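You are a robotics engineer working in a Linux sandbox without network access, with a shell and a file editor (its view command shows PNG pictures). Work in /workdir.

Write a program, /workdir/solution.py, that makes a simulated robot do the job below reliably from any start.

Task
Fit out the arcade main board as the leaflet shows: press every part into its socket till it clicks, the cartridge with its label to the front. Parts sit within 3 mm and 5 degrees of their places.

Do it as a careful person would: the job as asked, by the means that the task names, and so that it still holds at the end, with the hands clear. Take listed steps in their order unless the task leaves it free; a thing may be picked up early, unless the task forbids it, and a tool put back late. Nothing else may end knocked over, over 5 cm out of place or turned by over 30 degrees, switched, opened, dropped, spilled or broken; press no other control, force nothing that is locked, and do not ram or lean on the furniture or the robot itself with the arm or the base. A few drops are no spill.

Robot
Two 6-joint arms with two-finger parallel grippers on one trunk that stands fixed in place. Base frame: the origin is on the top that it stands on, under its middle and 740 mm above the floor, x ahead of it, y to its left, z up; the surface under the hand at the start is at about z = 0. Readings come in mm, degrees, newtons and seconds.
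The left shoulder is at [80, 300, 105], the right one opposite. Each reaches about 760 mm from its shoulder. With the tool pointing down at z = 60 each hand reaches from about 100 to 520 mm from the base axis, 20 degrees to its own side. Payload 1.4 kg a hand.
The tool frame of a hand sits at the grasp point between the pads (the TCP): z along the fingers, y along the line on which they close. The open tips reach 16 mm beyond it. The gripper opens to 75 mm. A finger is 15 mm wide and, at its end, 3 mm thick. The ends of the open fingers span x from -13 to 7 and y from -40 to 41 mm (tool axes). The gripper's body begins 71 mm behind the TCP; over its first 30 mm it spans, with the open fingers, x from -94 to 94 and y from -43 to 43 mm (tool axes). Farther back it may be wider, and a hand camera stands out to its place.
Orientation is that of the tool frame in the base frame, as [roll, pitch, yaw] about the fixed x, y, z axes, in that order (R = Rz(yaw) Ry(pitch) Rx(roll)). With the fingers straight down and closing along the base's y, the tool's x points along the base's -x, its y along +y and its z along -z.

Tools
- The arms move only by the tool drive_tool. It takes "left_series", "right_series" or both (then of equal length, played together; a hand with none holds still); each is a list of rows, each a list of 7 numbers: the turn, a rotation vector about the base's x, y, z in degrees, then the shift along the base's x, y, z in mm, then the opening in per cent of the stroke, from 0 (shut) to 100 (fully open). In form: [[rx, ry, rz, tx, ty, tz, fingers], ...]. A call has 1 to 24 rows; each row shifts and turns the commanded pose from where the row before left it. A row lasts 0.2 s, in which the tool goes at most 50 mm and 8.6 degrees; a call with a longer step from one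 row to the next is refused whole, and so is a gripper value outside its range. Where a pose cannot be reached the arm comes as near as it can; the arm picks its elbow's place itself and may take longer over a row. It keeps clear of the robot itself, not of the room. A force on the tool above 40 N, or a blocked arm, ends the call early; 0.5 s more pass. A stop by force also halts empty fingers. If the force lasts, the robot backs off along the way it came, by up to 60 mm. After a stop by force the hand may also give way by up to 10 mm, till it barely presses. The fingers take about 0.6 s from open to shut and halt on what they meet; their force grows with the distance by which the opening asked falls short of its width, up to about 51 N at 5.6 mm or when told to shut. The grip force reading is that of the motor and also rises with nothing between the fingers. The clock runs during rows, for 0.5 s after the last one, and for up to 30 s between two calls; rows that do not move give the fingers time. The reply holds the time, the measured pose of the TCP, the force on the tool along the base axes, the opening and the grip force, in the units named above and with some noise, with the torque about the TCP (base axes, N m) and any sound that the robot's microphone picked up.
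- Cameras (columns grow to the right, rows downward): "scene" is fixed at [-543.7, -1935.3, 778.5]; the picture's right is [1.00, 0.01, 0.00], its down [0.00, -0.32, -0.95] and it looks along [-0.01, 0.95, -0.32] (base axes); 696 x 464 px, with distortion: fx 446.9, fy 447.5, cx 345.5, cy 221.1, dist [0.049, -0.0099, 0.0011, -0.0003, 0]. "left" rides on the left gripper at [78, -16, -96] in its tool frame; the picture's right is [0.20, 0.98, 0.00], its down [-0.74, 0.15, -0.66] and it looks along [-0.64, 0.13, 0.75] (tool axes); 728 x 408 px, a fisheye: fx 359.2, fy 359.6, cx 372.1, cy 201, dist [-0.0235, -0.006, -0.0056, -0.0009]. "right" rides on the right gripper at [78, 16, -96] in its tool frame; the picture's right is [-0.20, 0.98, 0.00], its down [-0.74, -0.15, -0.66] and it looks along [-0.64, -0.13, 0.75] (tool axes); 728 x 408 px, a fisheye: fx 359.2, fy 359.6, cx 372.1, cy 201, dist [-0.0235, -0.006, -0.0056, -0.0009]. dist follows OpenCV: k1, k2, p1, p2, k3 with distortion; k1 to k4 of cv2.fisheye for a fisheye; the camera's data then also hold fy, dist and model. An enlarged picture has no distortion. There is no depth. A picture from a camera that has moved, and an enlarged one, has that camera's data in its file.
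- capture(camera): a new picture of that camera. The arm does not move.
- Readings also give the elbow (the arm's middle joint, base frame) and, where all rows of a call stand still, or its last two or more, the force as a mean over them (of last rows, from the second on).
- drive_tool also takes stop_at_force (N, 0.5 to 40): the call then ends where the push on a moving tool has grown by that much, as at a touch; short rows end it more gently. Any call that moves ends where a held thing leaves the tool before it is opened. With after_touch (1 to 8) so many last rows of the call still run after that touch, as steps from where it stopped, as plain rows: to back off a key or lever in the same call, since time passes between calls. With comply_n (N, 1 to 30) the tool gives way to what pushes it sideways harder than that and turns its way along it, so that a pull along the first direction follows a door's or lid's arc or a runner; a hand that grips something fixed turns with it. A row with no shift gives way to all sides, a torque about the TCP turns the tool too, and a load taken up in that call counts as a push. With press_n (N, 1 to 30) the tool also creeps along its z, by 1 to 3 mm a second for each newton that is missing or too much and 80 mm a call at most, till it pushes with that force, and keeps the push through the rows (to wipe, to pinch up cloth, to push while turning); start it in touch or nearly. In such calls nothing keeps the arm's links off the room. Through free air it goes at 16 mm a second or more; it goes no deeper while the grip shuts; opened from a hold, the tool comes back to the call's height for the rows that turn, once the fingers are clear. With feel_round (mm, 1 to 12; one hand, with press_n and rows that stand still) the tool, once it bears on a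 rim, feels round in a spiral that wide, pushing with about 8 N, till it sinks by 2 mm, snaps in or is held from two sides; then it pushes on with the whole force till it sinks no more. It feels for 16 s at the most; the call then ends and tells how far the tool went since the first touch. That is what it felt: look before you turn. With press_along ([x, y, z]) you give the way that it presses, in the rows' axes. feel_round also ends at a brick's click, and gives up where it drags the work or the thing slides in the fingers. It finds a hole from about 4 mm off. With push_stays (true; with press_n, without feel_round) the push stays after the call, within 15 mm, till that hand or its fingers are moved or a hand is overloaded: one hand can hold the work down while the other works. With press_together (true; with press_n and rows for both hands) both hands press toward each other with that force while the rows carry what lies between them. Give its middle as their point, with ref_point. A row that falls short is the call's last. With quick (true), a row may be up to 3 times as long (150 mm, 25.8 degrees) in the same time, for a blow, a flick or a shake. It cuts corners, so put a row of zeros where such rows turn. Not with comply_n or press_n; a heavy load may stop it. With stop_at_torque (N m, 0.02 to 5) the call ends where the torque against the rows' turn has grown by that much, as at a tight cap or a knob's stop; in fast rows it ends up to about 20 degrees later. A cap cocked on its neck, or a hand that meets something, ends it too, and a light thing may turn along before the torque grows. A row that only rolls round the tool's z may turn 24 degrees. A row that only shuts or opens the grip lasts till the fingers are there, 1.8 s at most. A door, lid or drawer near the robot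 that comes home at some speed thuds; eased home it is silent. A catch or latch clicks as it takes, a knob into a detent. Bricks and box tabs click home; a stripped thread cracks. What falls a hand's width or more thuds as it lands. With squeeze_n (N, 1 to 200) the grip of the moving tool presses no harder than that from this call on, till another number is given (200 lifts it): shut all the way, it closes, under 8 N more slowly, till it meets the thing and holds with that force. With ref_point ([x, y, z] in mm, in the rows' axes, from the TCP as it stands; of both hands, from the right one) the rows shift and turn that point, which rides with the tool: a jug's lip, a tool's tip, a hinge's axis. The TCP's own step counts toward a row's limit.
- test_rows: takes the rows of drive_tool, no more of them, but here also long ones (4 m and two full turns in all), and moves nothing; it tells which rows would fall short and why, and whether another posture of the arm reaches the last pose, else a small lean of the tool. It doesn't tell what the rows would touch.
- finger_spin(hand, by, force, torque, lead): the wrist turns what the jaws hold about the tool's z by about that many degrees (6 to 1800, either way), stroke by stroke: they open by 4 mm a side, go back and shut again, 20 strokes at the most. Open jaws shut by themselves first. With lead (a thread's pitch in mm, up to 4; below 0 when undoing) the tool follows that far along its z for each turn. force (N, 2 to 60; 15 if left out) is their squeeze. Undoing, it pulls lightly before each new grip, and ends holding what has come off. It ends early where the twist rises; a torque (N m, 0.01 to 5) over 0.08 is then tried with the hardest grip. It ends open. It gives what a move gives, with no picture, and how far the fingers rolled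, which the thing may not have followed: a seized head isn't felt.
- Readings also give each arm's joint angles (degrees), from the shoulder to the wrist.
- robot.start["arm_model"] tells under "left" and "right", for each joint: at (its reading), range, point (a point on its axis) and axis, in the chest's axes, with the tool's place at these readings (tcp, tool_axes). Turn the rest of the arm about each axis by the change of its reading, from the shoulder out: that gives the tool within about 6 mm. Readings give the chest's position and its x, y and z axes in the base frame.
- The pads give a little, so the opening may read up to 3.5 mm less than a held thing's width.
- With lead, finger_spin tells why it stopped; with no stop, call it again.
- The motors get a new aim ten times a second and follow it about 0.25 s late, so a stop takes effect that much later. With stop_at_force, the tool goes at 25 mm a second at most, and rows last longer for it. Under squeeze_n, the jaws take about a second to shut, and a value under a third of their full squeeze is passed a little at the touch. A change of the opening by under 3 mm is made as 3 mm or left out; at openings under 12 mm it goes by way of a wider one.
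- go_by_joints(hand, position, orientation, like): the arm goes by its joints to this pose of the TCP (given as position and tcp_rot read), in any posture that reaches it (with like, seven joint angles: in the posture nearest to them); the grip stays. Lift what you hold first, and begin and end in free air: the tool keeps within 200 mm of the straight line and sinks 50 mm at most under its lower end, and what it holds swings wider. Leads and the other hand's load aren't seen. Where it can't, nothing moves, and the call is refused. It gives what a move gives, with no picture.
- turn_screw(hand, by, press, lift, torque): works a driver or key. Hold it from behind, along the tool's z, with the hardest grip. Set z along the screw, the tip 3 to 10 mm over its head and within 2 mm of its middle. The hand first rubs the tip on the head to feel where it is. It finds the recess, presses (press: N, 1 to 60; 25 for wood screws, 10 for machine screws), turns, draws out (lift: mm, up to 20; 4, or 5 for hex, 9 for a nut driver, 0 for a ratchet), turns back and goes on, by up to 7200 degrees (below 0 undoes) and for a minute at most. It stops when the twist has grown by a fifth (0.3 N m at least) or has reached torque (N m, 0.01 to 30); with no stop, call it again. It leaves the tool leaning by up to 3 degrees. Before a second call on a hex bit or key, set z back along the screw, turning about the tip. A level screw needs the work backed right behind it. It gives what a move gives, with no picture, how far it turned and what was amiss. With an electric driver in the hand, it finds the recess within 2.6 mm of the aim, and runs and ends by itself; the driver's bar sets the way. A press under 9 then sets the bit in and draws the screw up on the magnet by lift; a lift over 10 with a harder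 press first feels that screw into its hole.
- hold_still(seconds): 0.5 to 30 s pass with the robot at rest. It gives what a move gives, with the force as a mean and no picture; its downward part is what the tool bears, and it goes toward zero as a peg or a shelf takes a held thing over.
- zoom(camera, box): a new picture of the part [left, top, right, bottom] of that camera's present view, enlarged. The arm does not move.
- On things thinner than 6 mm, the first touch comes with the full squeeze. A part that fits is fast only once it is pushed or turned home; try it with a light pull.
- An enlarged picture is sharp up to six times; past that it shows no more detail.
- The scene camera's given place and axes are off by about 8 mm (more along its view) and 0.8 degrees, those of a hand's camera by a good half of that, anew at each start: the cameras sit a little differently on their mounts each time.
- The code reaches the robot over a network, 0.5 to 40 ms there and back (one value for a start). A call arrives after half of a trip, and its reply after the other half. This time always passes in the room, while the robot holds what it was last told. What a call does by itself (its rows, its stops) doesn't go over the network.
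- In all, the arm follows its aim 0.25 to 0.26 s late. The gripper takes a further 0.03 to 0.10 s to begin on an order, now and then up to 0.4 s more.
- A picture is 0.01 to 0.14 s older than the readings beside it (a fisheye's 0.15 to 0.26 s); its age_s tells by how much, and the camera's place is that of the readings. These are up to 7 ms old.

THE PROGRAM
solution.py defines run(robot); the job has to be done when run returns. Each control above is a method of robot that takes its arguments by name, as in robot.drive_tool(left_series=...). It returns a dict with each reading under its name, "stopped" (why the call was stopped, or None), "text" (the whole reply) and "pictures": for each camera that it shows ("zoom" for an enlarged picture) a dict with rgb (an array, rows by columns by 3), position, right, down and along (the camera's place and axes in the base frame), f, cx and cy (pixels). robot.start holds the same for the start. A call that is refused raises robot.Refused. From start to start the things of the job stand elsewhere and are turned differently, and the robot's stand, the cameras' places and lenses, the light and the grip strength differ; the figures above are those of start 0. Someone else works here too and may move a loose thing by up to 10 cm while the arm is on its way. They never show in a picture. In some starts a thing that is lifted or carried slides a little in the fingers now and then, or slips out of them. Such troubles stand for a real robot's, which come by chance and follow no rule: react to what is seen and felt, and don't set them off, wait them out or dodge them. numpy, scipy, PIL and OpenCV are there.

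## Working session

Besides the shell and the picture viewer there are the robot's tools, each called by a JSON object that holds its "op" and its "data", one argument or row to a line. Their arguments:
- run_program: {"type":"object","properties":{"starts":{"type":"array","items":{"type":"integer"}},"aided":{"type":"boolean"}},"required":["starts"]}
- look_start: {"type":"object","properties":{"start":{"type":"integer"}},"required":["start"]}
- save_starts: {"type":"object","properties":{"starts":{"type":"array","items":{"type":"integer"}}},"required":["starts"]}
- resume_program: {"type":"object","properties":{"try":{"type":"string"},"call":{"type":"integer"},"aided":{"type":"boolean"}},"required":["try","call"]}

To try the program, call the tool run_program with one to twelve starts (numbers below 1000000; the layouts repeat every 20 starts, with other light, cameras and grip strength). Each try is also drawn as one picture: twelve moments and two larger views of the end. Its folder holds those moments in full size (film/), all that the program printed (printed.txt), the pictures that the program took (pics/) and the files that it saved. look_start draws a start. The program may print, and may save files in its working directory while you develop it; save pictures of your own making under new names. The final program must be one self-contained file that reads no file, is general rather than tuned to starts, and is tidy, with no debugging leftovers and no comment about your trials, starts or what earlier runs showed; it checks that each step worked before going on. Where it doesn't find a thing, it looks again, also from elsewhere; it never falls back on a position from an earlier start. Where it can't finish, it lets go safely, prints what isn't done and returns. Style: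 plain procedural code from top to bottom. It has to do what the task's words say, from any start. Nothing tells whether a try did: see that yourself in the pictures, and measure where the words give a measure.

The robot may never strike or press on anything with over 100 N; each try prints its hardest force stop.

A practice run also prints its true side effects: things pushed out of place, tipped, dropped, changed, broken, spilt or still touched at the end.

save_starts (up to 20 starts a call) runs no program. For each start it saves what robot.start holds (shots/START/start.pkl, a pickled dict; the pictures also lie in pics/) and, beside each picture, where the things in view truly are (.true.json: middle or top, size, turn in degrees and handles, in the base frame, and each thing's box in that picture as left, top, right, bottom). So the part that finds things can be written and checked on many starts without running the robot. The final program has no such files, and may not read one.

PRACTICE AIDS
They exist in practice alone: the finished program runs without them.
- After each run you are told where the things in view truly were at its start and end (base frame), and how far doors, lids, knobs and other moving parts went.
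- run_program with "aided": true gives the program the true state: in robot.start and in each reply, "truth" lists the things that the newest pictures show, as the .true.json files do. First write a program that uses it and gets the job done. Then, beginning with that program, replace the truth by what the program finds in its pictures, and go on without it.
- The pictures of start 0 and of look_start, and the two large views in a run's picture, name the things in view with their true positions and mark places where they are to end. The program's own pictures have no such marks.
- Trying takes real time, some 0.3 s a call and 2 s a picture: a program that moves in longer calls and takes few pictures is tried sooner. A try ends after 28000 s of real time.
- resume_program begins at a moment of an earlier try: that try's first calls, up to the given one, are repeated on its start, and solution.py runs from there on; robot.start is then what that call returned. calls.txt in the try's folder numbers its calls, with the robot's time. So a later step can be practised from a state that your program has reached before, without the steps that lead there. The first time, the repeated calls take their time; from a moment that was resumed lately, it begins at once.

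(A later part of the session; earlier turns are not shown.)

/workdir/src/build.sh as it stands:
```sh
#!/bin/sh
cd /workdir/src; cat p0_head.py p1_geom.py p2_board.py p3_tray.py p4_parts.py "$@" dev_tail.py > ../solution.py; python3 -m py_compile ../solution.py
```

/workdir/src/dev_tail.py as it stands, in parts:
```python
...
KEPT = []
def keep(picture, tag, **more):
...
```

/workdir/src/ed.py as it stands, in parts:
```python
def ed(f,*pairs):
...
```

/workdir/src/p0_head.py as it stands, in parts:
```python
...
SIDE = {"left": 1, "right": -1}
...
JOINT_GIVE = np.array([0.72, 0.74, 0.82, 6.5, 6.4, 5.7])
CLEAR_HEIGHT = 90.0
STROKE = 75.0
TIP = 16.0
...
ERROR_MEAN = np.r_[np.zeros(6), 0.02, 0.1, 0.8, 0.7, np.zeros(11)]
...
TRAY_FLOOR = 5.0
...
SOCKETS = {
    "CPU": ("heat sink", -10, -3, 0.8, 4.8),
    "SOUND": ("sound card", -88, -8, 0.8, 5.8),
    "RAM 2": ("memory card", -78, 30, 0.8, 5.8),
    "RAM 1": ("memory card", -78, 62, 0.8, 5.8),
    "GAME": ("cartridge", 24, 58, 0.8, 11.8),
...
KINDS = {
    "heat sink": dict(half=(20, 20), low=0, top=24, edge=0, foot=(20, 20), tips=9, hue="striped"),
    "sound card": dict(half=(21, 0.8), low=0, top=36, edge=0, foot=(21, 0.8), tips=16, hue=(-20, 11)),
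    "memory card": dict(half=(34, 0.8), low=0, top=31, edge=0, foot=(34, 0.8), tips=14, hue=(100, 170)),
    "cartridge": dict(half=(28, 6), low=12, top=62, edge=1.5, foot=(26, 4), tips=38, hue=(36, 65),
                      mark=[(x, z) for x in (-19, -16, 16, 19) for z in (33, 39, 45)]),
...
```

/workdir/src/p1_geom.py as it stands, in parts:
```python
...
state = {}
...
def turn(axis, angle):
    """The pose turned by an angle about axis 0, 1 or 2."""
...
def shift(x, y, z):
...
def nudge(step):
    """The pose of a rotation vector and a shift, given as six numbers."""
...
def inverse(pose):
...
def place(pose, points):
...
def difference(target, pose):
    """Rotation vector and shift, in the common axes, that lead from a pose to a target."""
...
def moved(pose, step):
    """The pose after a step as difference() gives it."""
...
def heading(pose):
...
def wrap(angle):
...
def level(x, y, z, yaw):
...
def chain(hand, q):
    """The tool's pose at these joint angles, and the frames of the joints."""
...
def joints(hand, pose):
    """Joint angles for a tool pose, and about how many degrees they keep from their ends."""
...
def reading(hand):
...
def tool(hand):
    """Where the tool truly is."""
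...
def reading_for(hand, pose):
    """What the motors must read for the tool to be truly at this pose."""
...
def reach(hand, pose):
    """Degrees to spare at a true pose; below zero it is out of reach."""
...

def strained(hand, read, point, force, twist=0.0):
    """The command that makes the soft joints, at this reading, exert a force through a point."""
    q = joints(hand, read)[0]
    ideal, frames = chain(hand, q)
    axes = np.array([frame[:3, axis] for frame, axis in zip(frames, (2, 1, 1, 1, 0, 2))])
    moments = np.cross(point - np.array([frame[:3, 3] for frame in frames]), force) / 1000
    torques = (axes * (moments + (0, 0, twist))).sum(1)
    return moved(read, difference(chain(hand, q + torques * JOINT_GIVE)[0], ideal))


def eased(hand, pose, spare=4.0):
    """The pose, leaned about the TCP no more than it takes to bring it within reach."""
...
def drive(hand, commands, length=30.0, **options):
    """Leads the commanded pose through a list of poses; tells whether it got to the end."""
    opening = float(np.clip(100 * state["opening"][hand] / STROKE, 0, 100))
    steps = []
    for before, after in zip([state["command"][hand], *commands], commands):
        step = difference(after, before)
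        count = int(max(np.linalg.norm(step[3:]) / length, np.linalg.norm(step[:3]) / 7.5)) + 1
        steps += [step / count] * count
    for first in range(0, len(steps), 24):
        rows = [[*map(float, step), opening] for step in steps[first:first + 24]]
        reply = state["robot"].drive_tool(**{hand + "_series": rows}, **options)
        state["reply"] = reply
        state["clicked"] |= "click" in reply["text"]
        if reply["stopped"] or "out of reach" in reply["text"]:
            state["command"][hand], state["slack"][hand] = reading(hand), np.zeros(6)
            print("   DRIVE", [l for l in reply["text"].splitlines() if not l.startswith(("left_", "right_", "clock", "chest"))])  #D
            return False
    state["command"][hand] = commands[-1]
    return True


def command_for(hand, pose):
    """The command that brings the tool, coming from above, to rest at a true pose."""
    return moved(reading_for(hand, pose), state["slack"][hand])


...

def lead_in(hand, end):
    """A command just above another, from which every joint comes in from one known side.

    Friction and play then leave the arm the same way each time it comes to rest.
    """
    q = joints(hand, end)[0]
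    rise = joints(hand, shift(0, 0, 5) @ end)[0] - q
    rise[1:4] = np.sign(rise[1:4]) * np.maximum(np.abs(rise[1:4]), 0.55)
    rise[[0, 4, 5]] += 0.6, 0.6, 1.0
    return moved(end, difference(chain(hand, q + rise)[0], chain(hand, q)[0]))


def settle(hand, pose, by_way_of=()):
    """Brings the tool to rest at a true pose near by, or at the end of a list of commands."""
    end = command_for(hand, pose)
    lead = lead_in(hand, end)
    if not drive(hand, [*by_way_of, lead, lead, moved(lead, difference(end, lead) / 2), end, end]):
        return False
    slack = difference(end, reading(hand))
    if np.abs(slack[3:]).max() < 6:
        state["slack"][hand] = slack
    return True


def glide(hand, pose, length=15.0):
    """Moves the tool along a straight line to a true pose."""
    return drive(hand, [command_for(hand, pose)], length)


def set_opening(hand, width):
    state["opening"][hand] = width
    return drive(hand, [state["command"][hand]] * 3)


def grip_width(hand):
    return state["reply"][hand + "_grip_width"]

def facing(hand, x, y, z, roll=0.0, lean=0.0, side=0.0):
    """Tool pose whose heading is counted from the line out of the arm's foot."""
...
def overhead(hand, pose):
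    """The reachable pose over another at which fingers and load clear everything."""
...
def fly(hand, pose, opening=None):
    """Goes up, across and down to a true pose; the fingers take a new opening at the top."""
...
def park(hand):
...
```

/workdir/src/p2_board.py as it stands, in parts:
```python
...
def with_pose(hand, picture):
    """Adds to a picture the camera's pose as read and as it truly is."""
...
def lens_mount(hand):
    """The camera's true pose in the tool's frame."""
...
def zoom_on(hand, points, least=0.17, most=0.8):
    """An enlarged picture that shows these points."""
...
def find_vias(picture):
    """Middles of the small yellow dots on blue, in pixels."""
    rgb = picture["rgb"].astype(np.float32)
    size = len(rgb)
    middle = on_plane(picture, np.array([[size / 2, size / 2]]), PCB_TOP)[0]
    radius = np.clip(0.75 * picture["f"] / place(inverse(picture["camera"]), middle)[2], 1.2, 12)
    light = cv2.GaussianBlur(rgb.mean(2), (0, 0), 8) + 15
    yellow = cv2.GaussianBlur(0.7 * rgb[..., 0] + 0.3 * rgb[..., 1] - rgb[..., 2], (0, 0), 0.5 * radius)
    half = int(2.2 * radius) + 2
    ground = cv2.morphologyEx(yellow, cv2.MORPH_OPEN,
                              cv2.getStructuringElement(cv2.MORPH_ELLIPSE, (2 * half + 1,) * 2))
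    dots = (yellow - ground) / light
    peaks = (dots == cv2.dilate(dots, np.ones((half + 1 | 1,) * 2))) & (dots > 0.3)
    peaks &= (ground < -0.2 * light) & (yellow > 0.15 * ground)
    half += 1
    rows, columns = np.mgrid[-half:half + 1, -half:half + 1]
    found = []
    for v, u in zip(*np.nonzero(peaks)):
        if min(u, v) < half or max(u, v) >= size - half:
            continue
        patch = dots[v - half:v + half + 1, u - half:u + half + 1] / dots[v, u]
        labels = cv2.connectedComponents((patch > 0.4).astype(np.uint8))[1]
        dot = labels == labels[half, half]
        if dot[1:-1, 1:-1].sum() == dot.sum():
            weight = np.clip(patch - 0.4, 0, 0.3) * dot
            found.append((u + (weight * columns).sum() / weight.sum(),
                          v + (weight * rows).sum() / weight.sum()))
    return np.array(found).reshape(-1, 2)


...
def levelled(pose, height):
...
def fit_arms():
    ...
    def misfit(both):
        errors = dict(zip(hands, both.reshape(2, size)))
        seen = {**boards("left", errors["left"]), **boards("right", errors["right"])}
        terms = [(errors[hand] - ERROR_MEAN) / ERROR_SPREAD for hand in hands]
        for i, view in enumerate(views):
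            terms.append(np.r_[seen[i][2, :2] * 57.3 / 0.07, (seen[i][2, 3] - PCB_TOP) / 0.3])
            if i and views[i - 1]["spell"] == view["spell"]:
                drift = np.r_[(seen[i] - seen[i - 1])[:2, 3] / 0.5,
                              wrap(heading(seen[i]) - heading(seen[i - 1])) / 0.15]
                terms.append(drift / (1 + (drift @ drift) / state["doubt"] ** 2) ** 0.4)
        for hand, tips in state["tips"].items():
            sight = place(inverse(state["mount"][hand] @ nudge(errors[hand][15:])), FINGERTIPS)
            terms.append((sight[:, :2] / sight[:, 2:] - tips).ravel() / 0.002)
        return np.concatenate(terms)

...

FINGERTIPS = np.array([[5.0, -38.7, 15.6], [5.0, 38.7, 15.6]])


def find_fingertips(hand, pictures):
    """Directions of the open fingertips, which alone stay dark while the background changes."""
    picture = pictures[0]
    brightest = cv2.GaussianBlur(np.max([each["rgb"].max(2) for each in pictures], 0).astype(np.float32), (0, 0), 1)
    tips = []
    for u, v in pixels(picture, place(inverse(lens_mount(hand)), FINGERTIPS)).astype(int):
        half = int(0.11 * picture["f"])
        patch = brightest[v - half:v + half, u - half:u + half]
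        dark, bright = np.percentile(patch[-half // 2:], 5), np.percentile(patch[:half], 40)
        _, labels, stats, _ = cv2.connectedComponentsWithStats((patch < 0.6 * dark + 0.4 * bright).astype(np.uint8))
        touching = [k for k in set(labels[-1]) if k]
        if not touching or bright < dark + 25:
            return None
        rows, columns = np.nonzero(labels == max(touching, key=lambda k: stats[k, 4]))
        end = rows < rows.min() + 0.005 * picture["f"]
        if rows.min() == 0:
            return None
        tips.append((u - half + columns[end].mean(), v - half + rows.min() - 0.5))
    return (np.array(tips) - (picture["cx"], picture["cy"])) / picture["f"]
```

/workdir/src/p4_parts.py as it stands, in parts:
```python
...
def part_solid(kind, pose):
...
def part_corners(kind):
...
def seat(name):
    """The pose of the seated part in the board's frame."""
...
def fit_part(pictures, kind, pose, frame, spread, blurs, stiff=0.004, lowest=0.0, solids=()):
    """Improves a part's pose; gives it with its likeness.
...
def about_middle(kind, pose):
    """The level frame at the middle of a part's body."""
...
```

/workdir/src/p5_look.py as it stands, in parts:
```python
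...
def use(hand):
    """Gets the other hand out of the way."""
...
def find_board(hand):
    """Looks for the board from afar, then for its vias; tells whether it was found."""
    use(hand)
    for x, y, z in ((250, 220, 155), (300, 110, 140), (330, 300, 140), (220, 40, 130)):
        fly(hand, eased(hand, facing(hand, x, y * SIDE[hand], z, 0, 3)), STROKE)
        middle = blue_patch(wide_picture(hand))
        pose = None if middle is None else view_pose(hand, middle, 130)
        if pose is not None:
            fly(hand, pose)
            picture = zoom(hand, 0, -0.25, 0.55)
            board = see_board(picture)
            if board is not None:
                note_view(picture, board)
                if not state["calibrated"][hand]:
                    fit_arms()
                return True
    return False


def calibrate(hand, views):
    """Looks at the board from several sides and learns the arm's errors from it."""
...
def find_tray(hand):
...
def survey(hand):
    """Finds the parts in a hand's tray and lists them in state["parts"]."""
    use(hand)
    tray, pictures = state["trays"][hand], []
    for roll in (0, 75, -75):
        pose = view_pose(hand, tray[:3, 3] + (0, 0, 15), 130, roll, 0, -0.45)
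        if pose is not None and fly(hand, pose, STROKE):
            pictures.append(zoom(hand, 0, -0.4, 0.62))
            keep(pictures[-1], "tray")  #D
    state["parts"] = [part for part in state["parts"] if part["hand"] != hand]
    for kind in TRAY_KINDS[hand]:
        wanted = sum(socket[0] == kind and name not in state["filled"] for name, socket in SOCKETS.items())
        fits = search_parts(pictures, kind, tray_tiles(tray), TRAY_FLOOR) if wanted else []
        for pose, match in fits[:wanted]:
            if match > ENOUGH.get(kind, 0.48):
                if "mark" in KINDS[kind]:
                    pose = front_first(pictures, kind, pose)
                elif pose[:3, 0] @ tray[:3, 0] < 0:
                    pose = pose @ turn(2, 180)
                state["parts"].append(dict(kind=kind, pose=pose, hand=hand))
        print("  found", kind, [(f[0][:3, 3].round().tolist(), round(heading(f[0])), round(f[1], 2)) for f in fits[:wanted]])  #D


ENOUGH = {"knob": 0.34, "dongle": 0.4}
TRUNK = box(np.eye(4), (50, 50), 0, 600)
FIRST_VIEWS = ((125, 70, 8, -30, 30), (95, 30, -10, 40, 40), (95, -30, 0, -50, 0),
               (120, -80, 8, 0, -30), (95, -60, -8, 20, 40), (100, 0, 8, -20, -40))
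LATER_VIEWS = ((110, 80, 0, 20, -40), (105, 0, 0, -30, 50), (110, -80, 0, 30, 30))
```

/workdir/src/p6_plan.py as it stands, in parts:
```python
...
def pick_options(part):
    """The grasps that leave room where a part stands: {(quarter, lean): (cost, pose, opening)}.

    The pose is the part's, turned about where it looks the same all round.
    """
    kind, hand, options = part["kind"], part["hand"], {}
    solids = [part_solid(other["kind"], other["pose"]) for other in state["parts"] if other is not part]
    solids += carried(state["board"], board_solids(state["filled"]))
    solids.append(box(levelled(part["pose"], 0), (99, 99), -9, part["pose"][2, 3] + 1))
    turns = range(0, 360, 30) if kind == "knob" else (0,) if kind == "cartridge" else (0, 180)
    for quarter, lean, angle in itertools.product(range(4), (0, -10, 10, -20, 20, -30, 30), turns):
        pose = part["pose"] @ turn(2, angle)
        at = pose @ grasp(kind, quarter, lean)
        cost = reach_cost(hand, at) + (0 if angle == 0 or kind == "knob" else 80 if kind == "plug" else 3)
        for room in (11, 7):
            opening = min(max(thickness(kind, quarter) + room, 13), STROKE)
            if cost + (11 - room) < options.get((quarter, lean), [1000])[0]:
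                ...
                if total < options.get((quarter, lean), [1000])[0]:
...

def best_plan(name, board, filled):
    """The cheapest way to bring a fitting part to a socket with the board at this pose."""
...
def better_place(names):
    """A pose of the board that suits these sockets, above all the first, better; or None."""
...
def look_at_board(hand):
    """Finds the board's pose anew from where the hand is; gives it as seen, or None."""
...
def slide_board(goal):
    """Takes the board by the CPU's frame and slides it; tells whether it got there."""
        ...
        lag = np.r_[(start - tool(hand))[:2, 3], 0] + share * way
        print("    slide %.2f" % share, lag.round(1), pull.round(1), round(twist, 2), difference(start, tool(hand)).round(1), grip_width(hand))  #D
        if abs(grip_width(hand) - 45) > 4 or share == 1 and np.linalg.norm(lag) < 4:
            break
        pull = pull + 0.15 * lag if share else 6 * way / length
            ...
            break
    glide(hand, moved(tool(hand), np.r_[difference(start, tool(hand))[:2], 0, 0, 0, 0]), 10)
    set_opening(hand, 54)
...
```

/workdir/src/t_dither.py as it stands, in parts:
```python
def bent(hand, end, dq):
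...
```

View /workdir/v/a.png

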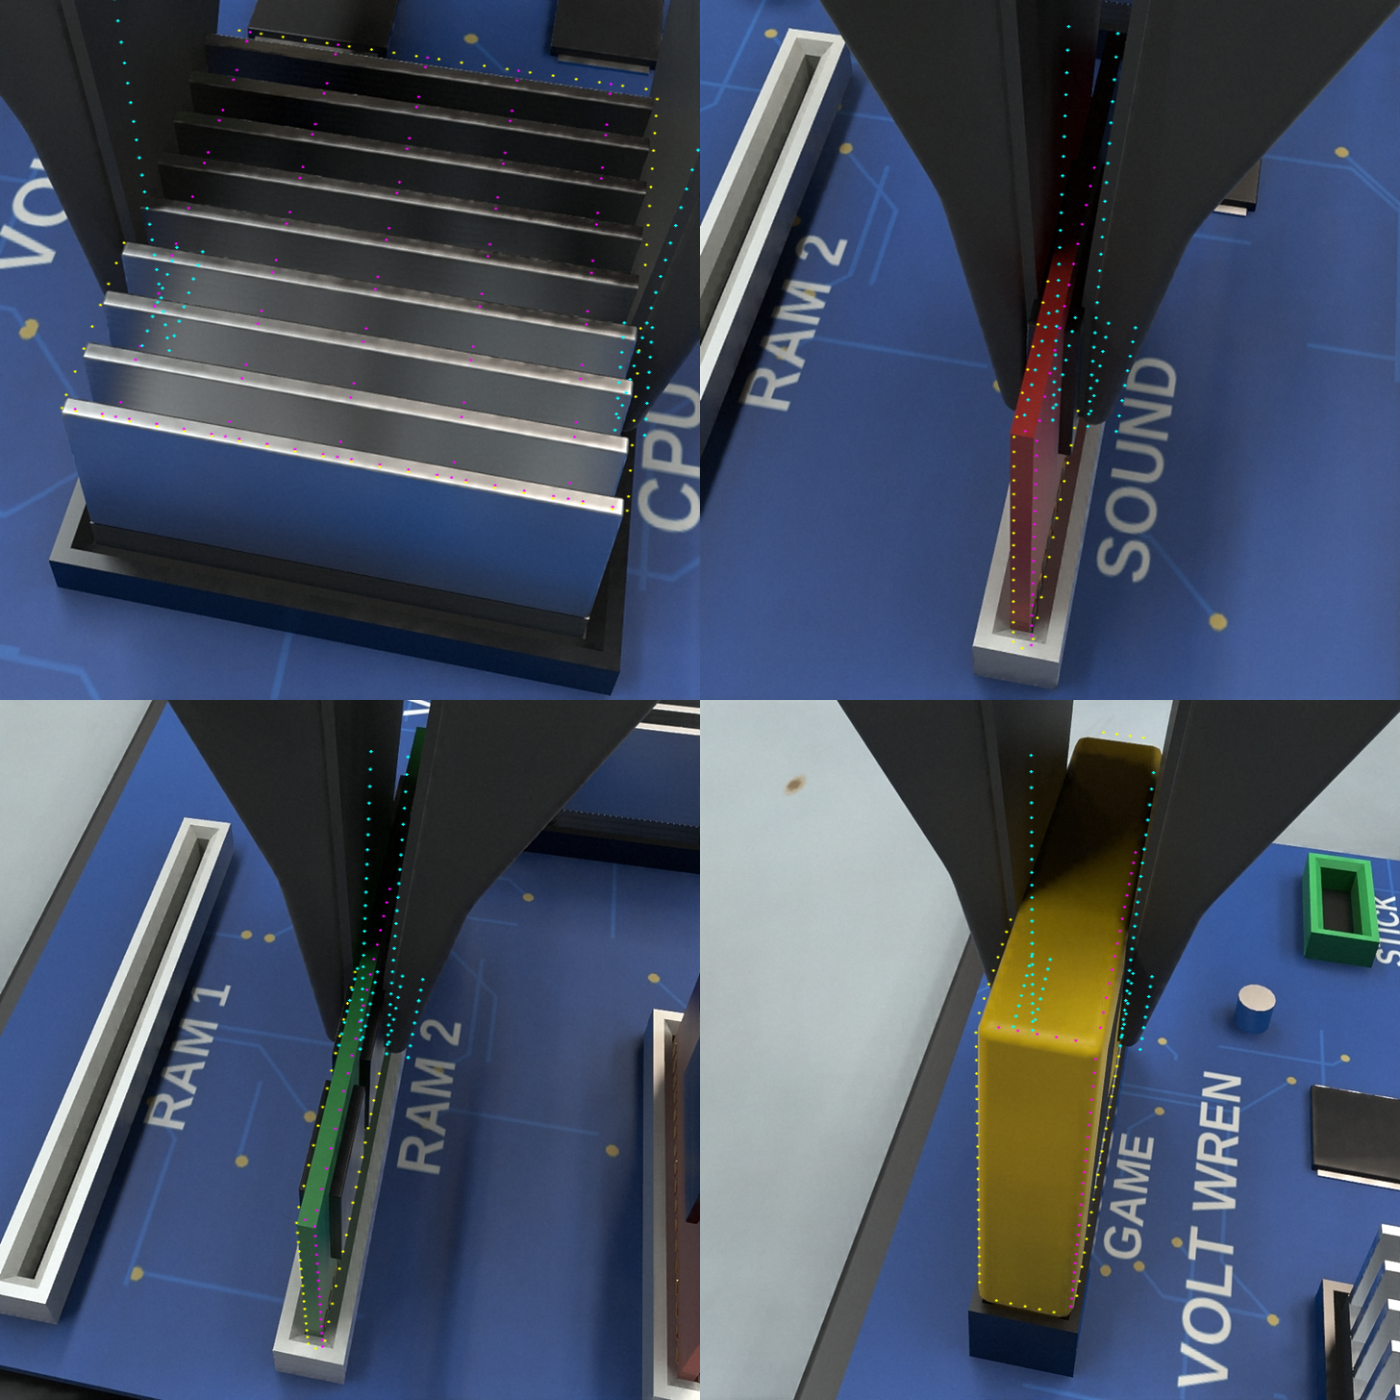

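```bash
cd /workdir/src; python3 - <<'E'
from ed import ed
ed('p0_head.py','''CLEAR_HEIGHT = 90.0
''','''# Degrees of command that each joint's friction swallows, and a shake that dies away through them.
STICTION = np.array([0.25, 0.7, -0.7, 0.35, 0.35, 0.35])
SHAKE = (2.3, -2.0, 1.7, -1.4, 1.2, -1.0, 0.8, -0.6)
CLEAR_HEIGHT = 90.0
''')
ed('p1_geom.py','''def strained(hand, read, point, force, twist=0.0):''','''def bent(hand, pose, change):
    """The pose after a small change of the joint angles."""
    q = joints(hand, pose)[0]
    return moved(pose, difference(chain(hand, q + change)[0], chain(hand, q)[0]))


def strained(hand, read, point, force, twist=0.0):''',
'''    q = joints(hand, read)[0]
    ideal, frames = chain(hand, q)
    axes = np.array''','''    frames = chain(hand, joints(hand, read)[0])[1]
    axes = np.array''',
'''    return moved(read, difference(chain(hand, q + torques * JOINT_GIVE)[0], ideal))''','''    return bent(hand, read, torques * JOINT_GIVE)''',
'''        state["clicked"] |= "click" in reply["text"]
''','''        state["clicked"] |= any(line.startswith("heard") and ("snap" in line or "click" in line)
                                for line in reply["text"].splitlines())
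        for line in reply["text"].splitlines():  #D
            if line.startswith("heard"): print("      ", line)  #D
''',
'''            state["command"][hand], state["slack"][hand] = reading(hand), np.zeros(6)
''','''            state["command"][hand] = reading(hand)
''',
'''    """The command that brings the tool, coming from above, to rest at a true pose."""
    return moved(reading_for(hand, pose), state["slack"][hand])''','''    """The command that brings the tool to rest at a true pose."""
    return bent(hand, reading_for(hand, pose), state["slack"][hand])''')
s=open('p1_geom.py').read()
a=s.index('def lead_in');b=s.index('def glide')
s=s[:a]+'''def settle(hand, pose, by_way_of=()):
    """Brings the tool to rest at a true pose near by, or at the end of a list of commands.

    A last small shake frees the joints from their friction, so that they stop in one place.
    """
    end = command_for(hand, pose)
    if not drive(hand, [*by_way_of, end, *(bent(hand, end, size * STICTION) for size in SHAKE), end]):
        return False
    slack = joints(hand, end)[0] - joints(hand, reading(hand))[0]
    if np.abs(slack).max() < 2.5:
        state["slack"][hand] = 0.35 * state["slack"][hand] + 0.65 * slack
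    return True


def jiggle(hand, end, length, twist=0.0, stay=2):
    """Leads the command straight to another with a quiver that keeps joints and parts from sticking."""
    start = state["command"][hand]
    step, quiver = difference(end, start), STICTION + (0, 0, 0, 0, 0, twist)
    count = int(np.linalg.norm(step[3:]) / length) + 1
    return drive(hand, [bent(hand, moved(start, step * min((i + 1) / count, 1)), (-1) ** i * quiver)
                        for i in range(count + stay)] + [end])


'''+s[b:]
open('p1_geom.py','w').write(s)
ed('p2_board.py','''@ nudge(errors[hand][15:])), FINGERTIPS)''','''@ nudge(errors[hand][15:])), fingertips(hand))''',
'''FINGERTIPS = np.array([[5.0, -38.7, 15.6], [5.0, 38.7, 15.6]])
''','''def fingertips(hand):
    """The corners of the open fingers that stand out farthest in the hand's pictures."""
    return [(5.0, y - 1.2 * SIDE[hand], 15.6) for y in (-38.7, 38.7)]
''','place(inverse(lens_mount(hand)), FINGERTIPS)','place(inverse(lens_mount(hand)), fingertips(hand))')
ed('p5_look.py','''        fly(hand, eased(hand, facing(hand, x, y * SIDE[hand], z, 0, 3)), STROKE)
''','''        fly(hand, eased(hand, facing(hand, x, y * SIDE[hand], z, 0, 3)), None if state["held"][hand] else STROKE)
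''',
'''                state["parts"].append(dict(kind=kind, pose=pose, hand=hand))
''','''                found.append(dict(kind=kind, pose=pose, hand=hand))
''',
'''    state["parts"] = [part for part in state["parts"] if part["hand"] != hand]
''','''    found = []
''',
'''for f in fits[:wanted]])  #D
''','''for f in fits[:wanted]])  #D
    skews = np.array([wrap(2 * (heading(part["pose"]) - heading(tray))) / 2 for part in found])
    nested = (np.abs(skews) < 4.5) & [part["kind"] != "knob" for part in found]
    for part, skew, in_nest in zip(found, skews, nested):
        if part["pose"][2, 2] > 0.996:
            print("   ", part["kind"], "z %.1f skew %.1f" % (part["pose"][2, 3], skew))  #D
            part["pose"] = levelled(part["pose"], TRAY_FLOOR) @ turn(2, np.median(skews[nested]) - skew if in_nest else 0)
    state["parts"] = [part for part in state["parts"] if part["hand"] != hand] + found
''')
ed('p6_plan.py','''else (0,) if kind == "cartridge" else (0, 180)''','''else (0,) if "mark" in KINDS[kind] else (0, 180)''',
'''(0 if angle == 0 or kind == "knob" else 80 if kind == "plug" else 3)''','''(0 if angle == 0 or kind == "knob" else 25)''',
'''        if abs(grip_width(hand) - 45) > 4 or share == 1 and np.linalg.norm(lag) < 4:
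''','''        if abs(grip_width(hand) - 45) > 4 or share == 1 and lag @ way < 4 * length:
''',
'''        print("    slide %.2f" % share, lag.round(1), pull.round(1), round(twist, 2), difference(start, tool(hand)).round(1), grip_width(hand))  #D
''','',
'''    glide(hand, moved(tool(hand), np.r_[difference(start''','''    print("    slide %.2f" % share, lag.round(1), pull.round(1), round(twist, 2), difference(start, tool(hand)).round(1), grip_width(hand))  #D
    glide(hand, moved(tool(hand), np.r_[difference(start''')
E
cat > p7_work.py <<'E'


# ---------------------------------------------------------------------------------------------
# Picking a part up

def close_look(hand, kind, pose, margin):
    corners = place(pose, part_corners(kind))
    return zoom_on(hand, np.vstack([corners + margin * step for step in (*np.eye(3), *-np.eye(3))]))


def see_standing(hand, part, spread):
    """Measures a standing part anew from where the hand is; tells whether it is still there."""
    kind, pose = part["kind"], part["pose"]
    picture = close_look(hand, kind, pose, 2 * spread + 3)
    others = [part_solid(other["kind"], other["pose"]) for other in state["parts"] if other is not part]
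    pose, match = fit_part([picture], kind, pose, about_middle(kind, pose), (0.1, 0.1, 0.25, spread, spread, 0.1),
                           (1.2, 0.6, 0.3)[spread < 1.5:], lowest=6 * ("card" in kind), solids=others)
    keep(picture, "standing", kind=kind, pose=pose, match=match)  #D
    print("    standing %.2f" % match, difference(pose, part["pose"]).round(1), "z %.1f" % pose[2, 3])  #D
    part["pose"] = pose
    return match > 0.3


def holding(hand):
    return state["held"][hand] is not None and abs(grip_width(hand) - state["held"][hand]["width"]) < 2


def see_held(hand):
    """Measures how the part sits in the fingers; tells whether it is there."""
    if not holding(hand):
        return False
    part = state["held"][hand]
    kind, pads = part["kind"], tool(hand) @ shift(0, 0, TIP - 6)
    pose = tool(hand) @ part["in hand"]
    picture = close_look(hand, kind, pose, 5)
    still = fit_part([picture], kind, pose, pads, (0.15, 0.3, 0.15, 0.4, 0.15, 0.25), (0.4, 0.2))
    slipped = fit_part([picture], kind, pose, pads, (0.2, 4, 0.2, 1.2, 0.2, 2.5), (1.0, 0.6, 0.4, 0.2))
    pose, match = slipped if slipped[1] > still[1] + 0.06 else still
    keep(picture, "held", kind=kind, pose=pose, match=match)  #D
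    print("    held", *["%.2f %s" % (f[1], difference(inverse(pads) @ f[0], inverse(pads) @ tool(hand) @ part["in hand"]).round(1)) for f in (still, slipped)], "SLIP" * (match != still[1]), grip_width(hand))  #D
    part["in hand"] = inverse(tool(hand)) @ pose
    return match > 0.25


def squared(kind, in_hand):
    """A part's pose in the tool's frame once the fingers have centred it and laid it flat."""
    axis = in_hand[:3, np.abs(in_hand[1, :3]).argmax()]
    spin = np.degrees(np.cross(axis * np.sign(axis[1]), (0, 1, 0))) * (1, 1, kind != "knob")
    middle = place(in_hand, (0, 0, KINDS[kind]["tips"] + 6))
    return shift(middle[0], 0, middle[2]) @ nudge(np.r_[spin, 0, 0, 0]) @ shift(*-middle) @ in_hand


def rise(hand, height):
    return glide(hand, eased(hand, shift(0, 0, height) @ tool(hand)), 8)


def pick(plan):
    """Takes a part up; tells whether the hand holds it."""
    part, grip = plan["part"], plan["grip"]
    hand, kind = part["hand"], part["kind"]
    use(hand)
    part["pose"] = plan["pose"]

    def target(height):
        pose = part["pose"]
        middle = place(pose, (0, 0, KINDS[kind]["tips"] + 6))
        return eased(hand, level(*middle[:2], pose[2, 3] + height, heading(pose)) @ grip, 1.0)

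    over = KINDS[kind]["top"] - KINDS[kind]["tips"] + 8
    if not (fly(hand, overhead(hand, target(over)), plan["opening"]) and see_standing(hand, part, 3.0)
            and settle(hand, target(over)) and see_standing(hand, part, 1.5)):
        return False
    for _ in range(4):
        if not (jiggle(hand, command_for(hand, target(0)), 4, stay=3) and see_standing(hand, part, 0.8)):
            return False
        miss = place(inverse(tool(hand)), target(0)[:3, 3])
        print("    miss", miss.round(1))  #D
        if np.all(np.abs(miss) < (2.2, 1.3, 2.0)):
            break
        state["slack"][hand] = state["slack"][hand] + 0.7 * (joints(hand, target(0))[0] - joints(hand, tool(hand))[0])
    part["in hand"] = squared(kind, inverse(tool(hand)) @ part["pose"])
    set_opening(hand, 0)
    if abs(grip_width(hand) - plan["width"] + 1) > 2.5:
        print("    bad width", grip_width(hand))  #D
        set_opening(hand, plan["opening"])
        return False
    state["parts"] = [other for other in state["parts"] if other is not part]
    state["held"][hand], part["width"] = part, grip_width(hand)
    up = eased(hand, shift(0, 0, 18) @ tool(hand), 1.0)
    jiggle(hand, command_for(hand, up), 1.6, twist=0.8)
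    print("    lifted", difference(tool(hand), up).round(1), state["reply"][hand + "_contact_force"])  #D
    return see_held(hand)


# ---------------------------------------------------------------------------------------------
# Pressing a part home

def tool_for(hand, pose):
    """The tool's pose that puts the held part at a pose."""
    return pose @ inverse(state["held"][hand]["in hand"])


def held_from(hand, pose):
    """Where the held part's foot is in the frame of a pose."""
    return (inverse(pose) @ tool(hand) @ state["held"][hand]["in hand"])[:3, 3]


def press(hand, pose, force, length=6.0):
    """Pushes the held part straight down with a force, as it stands at a pose."""
    command = command_for(hand, tool_for(hand, pose))
    foot = (command @ state["held"][hand]["in hand"])[:3, 3]
    return jiggle(hand, strained(hand, command, foot, (0, 0, -force)), length)


def hover(hand, name, spot):
    """Holds the part at a spot in the frame of its seat; gives that frame, or None."""
    place_of = state["board"] @ seat(name)
    for _ in range(4):
        if not settle(hand, tool_for(hand, place_of @ shift(*spot))) or not holding(hand):
            return None
        board = look_at_board(hand)
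        if board is None or np.linalg.norm((board @ seat(name) - place_of)[:3, 3]) > 8:
            return None
        place_of = board @ seat(name)
        miss = held_from(hand, place_of) - spot
        print("    hover", miss.round(1))  #D
        if np.abs(miss[:2]).max() < 0.6:
            break
    return place_of


def insert(name, hand):
    """Brings the held part over its socket and presses it home; tells whether it clicked."""
    part, depth = state["held"][hand], SOCKETS[name][4] - SOCKETS[name][3]
    for _ in range(3):
        before = state["board"]
        if not fly(hand, overhead(hand, tool_for(hand, before @ seat(name)))) or not holding(hand):
            return False
        if look_at_board(hand) is None and not find_board(hand):
            return False
        if np.linalg.norm((state["board"] - before)[:2, 3]) < 12:
            break
    home = tool_for(hand, state["board"] @ seat(name))
    if not see_held(hand) or reach(hand, home) < 0.5:
        return False
    if not settle(hand, eased(hand, shift(0, 0, depth + 17) @ home, 1.0)) or look_at_board(hand) is None:
        return False
    for attempt, (along, across) in enumerate(SEARCH):
        if not see_held(hand):
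            return False
        offset = inverse(state["held"][hand]["in hand"])[:2, :2] @ (along, across)
        place_of = hover(hand, name, (*offset, depth + 3.5))
        if place_of is None:
            return False
        state["clicked"] = False
        jiggle(hand, command_for(hand, tool_for(hand, place_of @ shift(*offset, depth - 1))), 1.2, stay=0)
        print("    down", held_from(hand, place_of).round(1), state["reply"][hand + "_contact_force"])  #D
        for force in (4, 6, 12, 18, 24, 28):
            height = np.clip(held_from(hand, place_of)[2], 0, depth)
            if not press(hand, place_of @ shift(*offset, height), force):
                return False
            proud = held_from(hand, place_of)[2] - depth
            print("    push", force, held_from(hand, place_of).round(1), "of", depth, state["reply"][hand + "_contact_force"])  #D
            if state["clicked"] or force == 6 and proud > -1.2 and attempt % 3 != 2:
                break
        press(hand, place_of @ shift(*held_from(hand, place_of)), 1, 12)
        look_at_board(hand); keep(close_look(hand, part["kind"], tool(hand) @ part["in hand"], 5), "seated" if state["clicked"] else "touch", kind=part["kind"], pose=tool(hand) @ part["in hand"], name=name)  #D
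        print("    rest", held_from(hand, KEPT[-2]["board"] @ seat(name)).round(1) if KEPT[-2]["board"] is not None else None, "attempt", attempt, "CLICK" * state["clicked"])  #D
        if state["clicked"]:
            return True
        if proud > -0.5:
            ray = (part["in hand"] - lens_mount(hand))[:3, 3]
            part["in hand"] = shift(*ray * min(proud + 0.5, 2.5) / -(tool(hand)[2, :3] @ ray)) @ part["in hand"]
        jiggle(hand, command_for(hand, tool_for(hand, place_of @ shift(*offset, depth + 4))), 2.5, twist=0.8)
    return False


# Where the part is tried next, along and across the fingers, as long as it meets the socket's rim.
SEARCH = ((0, 0), (0, 0), (0, 0), (1.5, 0), (-1.5, 0), (0, 1.2), (0, -1.2), (3, 0), (-3, 0),
          (1.5, 1.5), (-1.5, -1.5), (1.5, -1.5), (-1.5, 1.5))


def let_go(hand):
    state["held"][hand] = None
    set_opening(hand, max(grip_width(hand) + 8, 13))
    jiggle(hand, command_for(hand, eased(hand, shift(0, 0, 32) @ tool(hand), 1.0)), 6, stay=0)


def put_back(hand):
    """Sets the held part down where it was taken from."""
    pose = state["held"][hand]["pose"]
    if holding(hand) and fly(hand, eased(hand, shift(0, 0, 14) @ tool_for(hand, pose), 1.0)):
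        jiggle(hand, command_for(hand, tool_for(hand, pose)), 1.5, twist=0.8)
        press(hand, pose @ shift(0, 0, max(held_from(hand, pose)[2], 0)), 2)
    let_go(hand)


def main(robot):
    state.update(robot=robot, reply=robot.start, board=None, views=[], spell=0, tips={}, mount={}, trays={},
                 parts=[], filled=[], grasps={}, busy=None, clicked=False)
    for key, value in dict(opening=STROKE, errors=ERROR_MEAN, calibrated=False, held=None, slack=np.zeros(6)).items():
        state[key] = dict.fromkeys(SIDE, value)
    state["command"] = {hand: reading(hand) for hand in SIDE}
    for hand in SIDE:
        state["mount"][hand] = inverse(reading(hand)) @ with_pose(hand, robot.start["pictures"][hand])["read"]
    park("right")
    for hand in SIDE:
        find_board(hand)
        calibrate(hand, FIRST_VIEWS)
    for hand in reversed(SIDE):
        find_tray(hand)
        survey(hand)
    for name in SOCKETS:
        left = [each for each in SOCKETS if each not in state["filled"]]
        left = left[left.index(name):]
        for attempt in range(2):
            for part in state["parts"]:
                part.pop("options", None)
            plan = best_plan(name, state["board"], state["filled"])
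            if name in ("CPU", "USB") and attempt == 0 or plan["cost"] >= 1000:
                goal = better_place(left)
                if goal is not None:
                    print("SLIDE", state["board"][:2, 3].round(), goal[:2, 3], slide_board(goal), state["board"][:2, 3].round(), round(heading(state["board"])))
                for part in state["parts"]:
                    part.pop("options", None)
                plan = best_plan(name, state["board"], state["filled"])
            print(name, {k: float(v) for k, v in plan.items() if k in ("cost", "quarter", "lean", "opening")}, "call", len(robot.log))
            if plan["cost"] >= 1000:
                break
            hand = plan["part"]["hand"]
            if pick(plan) and insert(name, hand):
                state["filled"].append(name)
                let_go(hand)
                keep(close_look(hand, plan["part"]["kind"], state["board"] @ seat(name), 25), "after", name=name)  #D
                break
            print("  FAILED", name)
            if state["held"][hand]:
                put_back(hand)
            find_tray(hand)
            survey(hand)
    park(state["busy"])
    print("filled", len(state["filled"]), "missing", [name for name in SOCKETS if name not in state["filled"]])
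E
./build.sh p5_look.py p6_plan.py p7_work.py
```

```text
(no output)
```

{"op": "run_program", "data": {
  "starts": [40]
}}

```text
start 40: the program crashed; ended at 186 s after 68 calls; force stops 0; side effects: mb sink is still touched; picture: runs/013_start40/film.png
truly, at the start (base frame, mm): arcade main board middle [408.0, -53.0, 16.0], turned -89.0 degrees; volume knob middle [420.0, -393.0, 14.0], turned -90.0 degrees; large heat sink middle [325.0, 143.0, 17.0], turned -90.0 degrees; memory card middle [436.0, 221.0, 21.0], turned -90.0 degrees; memory card middle [380.0, 221.0, 21.0], turned -90.0 degrees; sound card middle [320.0, 227.0, 23.0], turned -90.0 degrees; blue relay middle [310.0, -297.0, 20.0], turned -90.0 degrees; blue relay middle [310.0, -345.0, 20.0], turned -90.0 degrees; blue relay middle [310.0, -393.0, 20.0], turned -90.0 degrees; red fuse middle [358.0, -345.0, 16.0], turned -90.0 degrees; orange fuse middle [358.0, -297.0, 16.0], turned -90.0 degrees; terminal plug middle [420.0, -297.0, 17.0], turned -90.0 degrees; terminal plug middle [420.0, -345.0, 17.0], turned -90.0 degrees; wireless dongle middle [358.0, -393.0, 23.0], turned -90.0 degrees; game cartridge middle [415.0, 140.0, 36.0], turned -90.0 degrees; component tray middle [370.0, -345.0, 7.0], turned -90.0 degrees
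truly, at the end (base frame, mm): arcade main board middle [345.0, -64.0, 16.0], turned -88.0 degrees; volume knob middle [420.0, -393.0, 14.0], turned -90.0 degrees; large heat sink middle [324.0, 145.0, 34.0], turned -90.0 degrees; memory card middle [436.0, 221.0, 21.0], turned -90.0 degrees; memory card middle [380.0, 221.0, 21.0], turned -90.0 degrees; sound card middle [320.0, 227.0, 23.0], turned -90.0 degrees; blue relay middle [310.0, -297.0, 20.0], turned -90.0 degrees; blue relay middle [310.0, -345.0, 20.0], turned -90.0 degrees; blue relay middle [310.0, -393.0, 20.0], turned -90.0 degrees; red fuse middle [358.0, -345.0, 16.0], turned -90.0 degrees; orange fuse middle [358.0, -297.0, 16.0], turned -90.0 degrees; terminal plug middle [420.0, -297.0, 17.0], turned -90.0 degrees; terminal plug middle [420.0, -345.0, 17.0], turned -90.0 degrees; wireless dongle middle [358.0, -393.0, 23.0], turned -90.0 degrees; game cartridge middle [415.0, 140.0, 36.0], turned -90.0 degrees; card tray middle [370.0, 185.0, 7.0], turned -90.0 degrees
(0.64)), ([413.0, -304.0, 5.0], 89, np.float64(0.62))]
  found relay [([303.0, -302.0, 5.0], 90, np.float64(0.66)), ([302.0, -399.0, 6.0], 89, np.float64(0.66)), ([303.0, -351.0, 6.0], 89, np.float64(0.64))]
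  found knob [([411.0, -400.0, 5.0], -1, np.float64(0.43))]
  found orange fuse [([351.0, -303.0, 5.0], 89, np.float64(0.68))]
  found red fuse [([351.0, -351.0, 6.0], 89, np.float64(0.71))]
    dongle z 5.5 skew -2.0
    plug z 5.1 skew -0.7
    plug z 4.5 skew -0.9
    relay z 4.8 skew -0.1
    relay z 5.7 skew -1.1
    relay z 5.7 skew -0.8
    knob z 5.1 skew 88.7
    orange fuse z 5.1 skew -0.9
    red fuse z 6.0 skew -0.7
tray 0.9 [365. 183.] -93
  found heat sink [([324.0, 139.0, 6.0], 89, np.float64(0.65))]
  found sound card [([320.0, 222.0, 8.0], 89, np.float64(0.75))]
  found memory card [([435.0, 214.0, 7.0], 89, np.float64(0.66)), ([380.0, 215.0, 7.0], 89, np.float64(0.62))]
   front cartridge [0.  0.7] [0.   1.09]
  found cartridge [([412.0, 135.0, 6.0], 90, np.float64(0.79))]
    heat sink z 5.9 skew 2.3
    sound card z 7.5 skew 2.3
    memory card z 6.5 skew 2.0
    memory card z 6.7 skew 2.3
    cartridge z 6.2 skew 2.8
CPU {'cost': 8.0, 'opening': 51.0, 'quarter': 0.0, 'lean': -10.0} call 59
    standing 0.67 [ 0.1 -0.  -0.  -1.3 -1.3 -0.1] z 4.9
    standing 0.71 [ 0.  -0.  -0.1  0.2 -0.2 -0.1] z 4.8
    standing 0.51 [ 0.  -0.  -0.   0.4  0.7 -0.1] z 4.8
    miss [-0.5  0.8  0.6]
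    lifted [ 0.2  0.  -0.2 -1.3  2.4 -0.7] [-1.7, 0.8, -1.1]
Traceback (most recent call last):
  File "solution.py", line 1585, in run
    try: main(rec)
         ~~~~^^^^^
  File "solution.py", line 1554, in main
    if pick(plan) and insert(name, hand):
       ~~~~^^^^^^
  File "solution.py", line 1415, in pick
    return see_held(hand)
  File "solution.py", line 1363, in see_held
    print("    held", *["%.2f %s" % (f[1], difference(inverse(pads) @ f[0], inverse(pads) @ tool(hand) @ part["in hand"]).round(1)) for f in (still, slipped)], "SLIP" * (match != still[1]), grip_width(hand))  #D
                                                                                                                                                                ~~~~~~~^~~~~~~~~~~~~~~~~~~~~
TypeError: can't multiply sequence by non-int of type 'numpy.bool'
```

```bash
cd /workdir; cut -c1-150 runs/013_start40/printed.txt | grep -v "^    standing\|found\|front"
```

```text
left vias [28, 24, 34, 39, 25, 32] tips True rms 0.85
right vias [48, 29, 32, 35, 44, 28] tips True rms 0.82
tray 0.92 [ 360. -347.] -90
    dongle z 5.5 skew -2.0
    plug z 5.1 skew -0.7
    plug z 4.5 skew -0.9
    relay z 4.8 skew -0.1
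    relay z 5.7 skew -1.1
    relay z 5.7 skew -0.8
    knob z 5.1 skew 88.7
    orange fuse z 5.1 skew -0.9
    red fuse z 6.0 skew -0.7
tray 0.9 [365. 183.] -93
    heat sink z 5.9 skew 2.3
    sound card z 7.5 skew 2.3
    memory card z 6.5 skew 2.0
    memory card z 6.7 skew 2.3
    cartridge z 6.2 skew 2.8
CPU {'cost': 8.0, 'opening': 51.0, 'quarter': 0.0, 'lean': -10.0} call 59
    miss [-0.5  0.8  0.6]
    lifted [ 0.2  0.  -0.2 -1.3  2.4 -0.7] [-1.7, 0.8, -1.1]
Traceback (most recent call last):
  File "solution.py", line 1585, in run
    try: main(rec)
         ~~~~^^^^^
  File "solution.py", line 1554, in main
    if pick(plan) and insert(name, hand):
       ~~~~^^^^^^
  File "solution.py", line 1415, in pick
    return see_held(hand)
  File "solution.py", line 1363, in see_held
    print("    held", *["%.2f %s" % (f[1], difference(inverse(pads) @ f[0], inverse(pads) @ tool(hand) @ part["in hand"]).round(1)) for f in (still, s
                                                                                                                                                      
TypeError: can't multiply sequence by non-int of type 'numpy.bool'
```

```bash
cd /workdir/src; sed -i 's/"SLIP" \* (match != still\[1\])/"SLIP" * int(match != still[1])/; s/"CLICK" \* state\["clicked"\]/"CLICK" * int(state["clicked"])/' p7_work.py; ./build.sh p5_look.py p6_plan.py p7_work.py; python3 -m pyflakes ../solution.py 2>&1 | head
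```

```text
python3.13: No module named pyflakes
```

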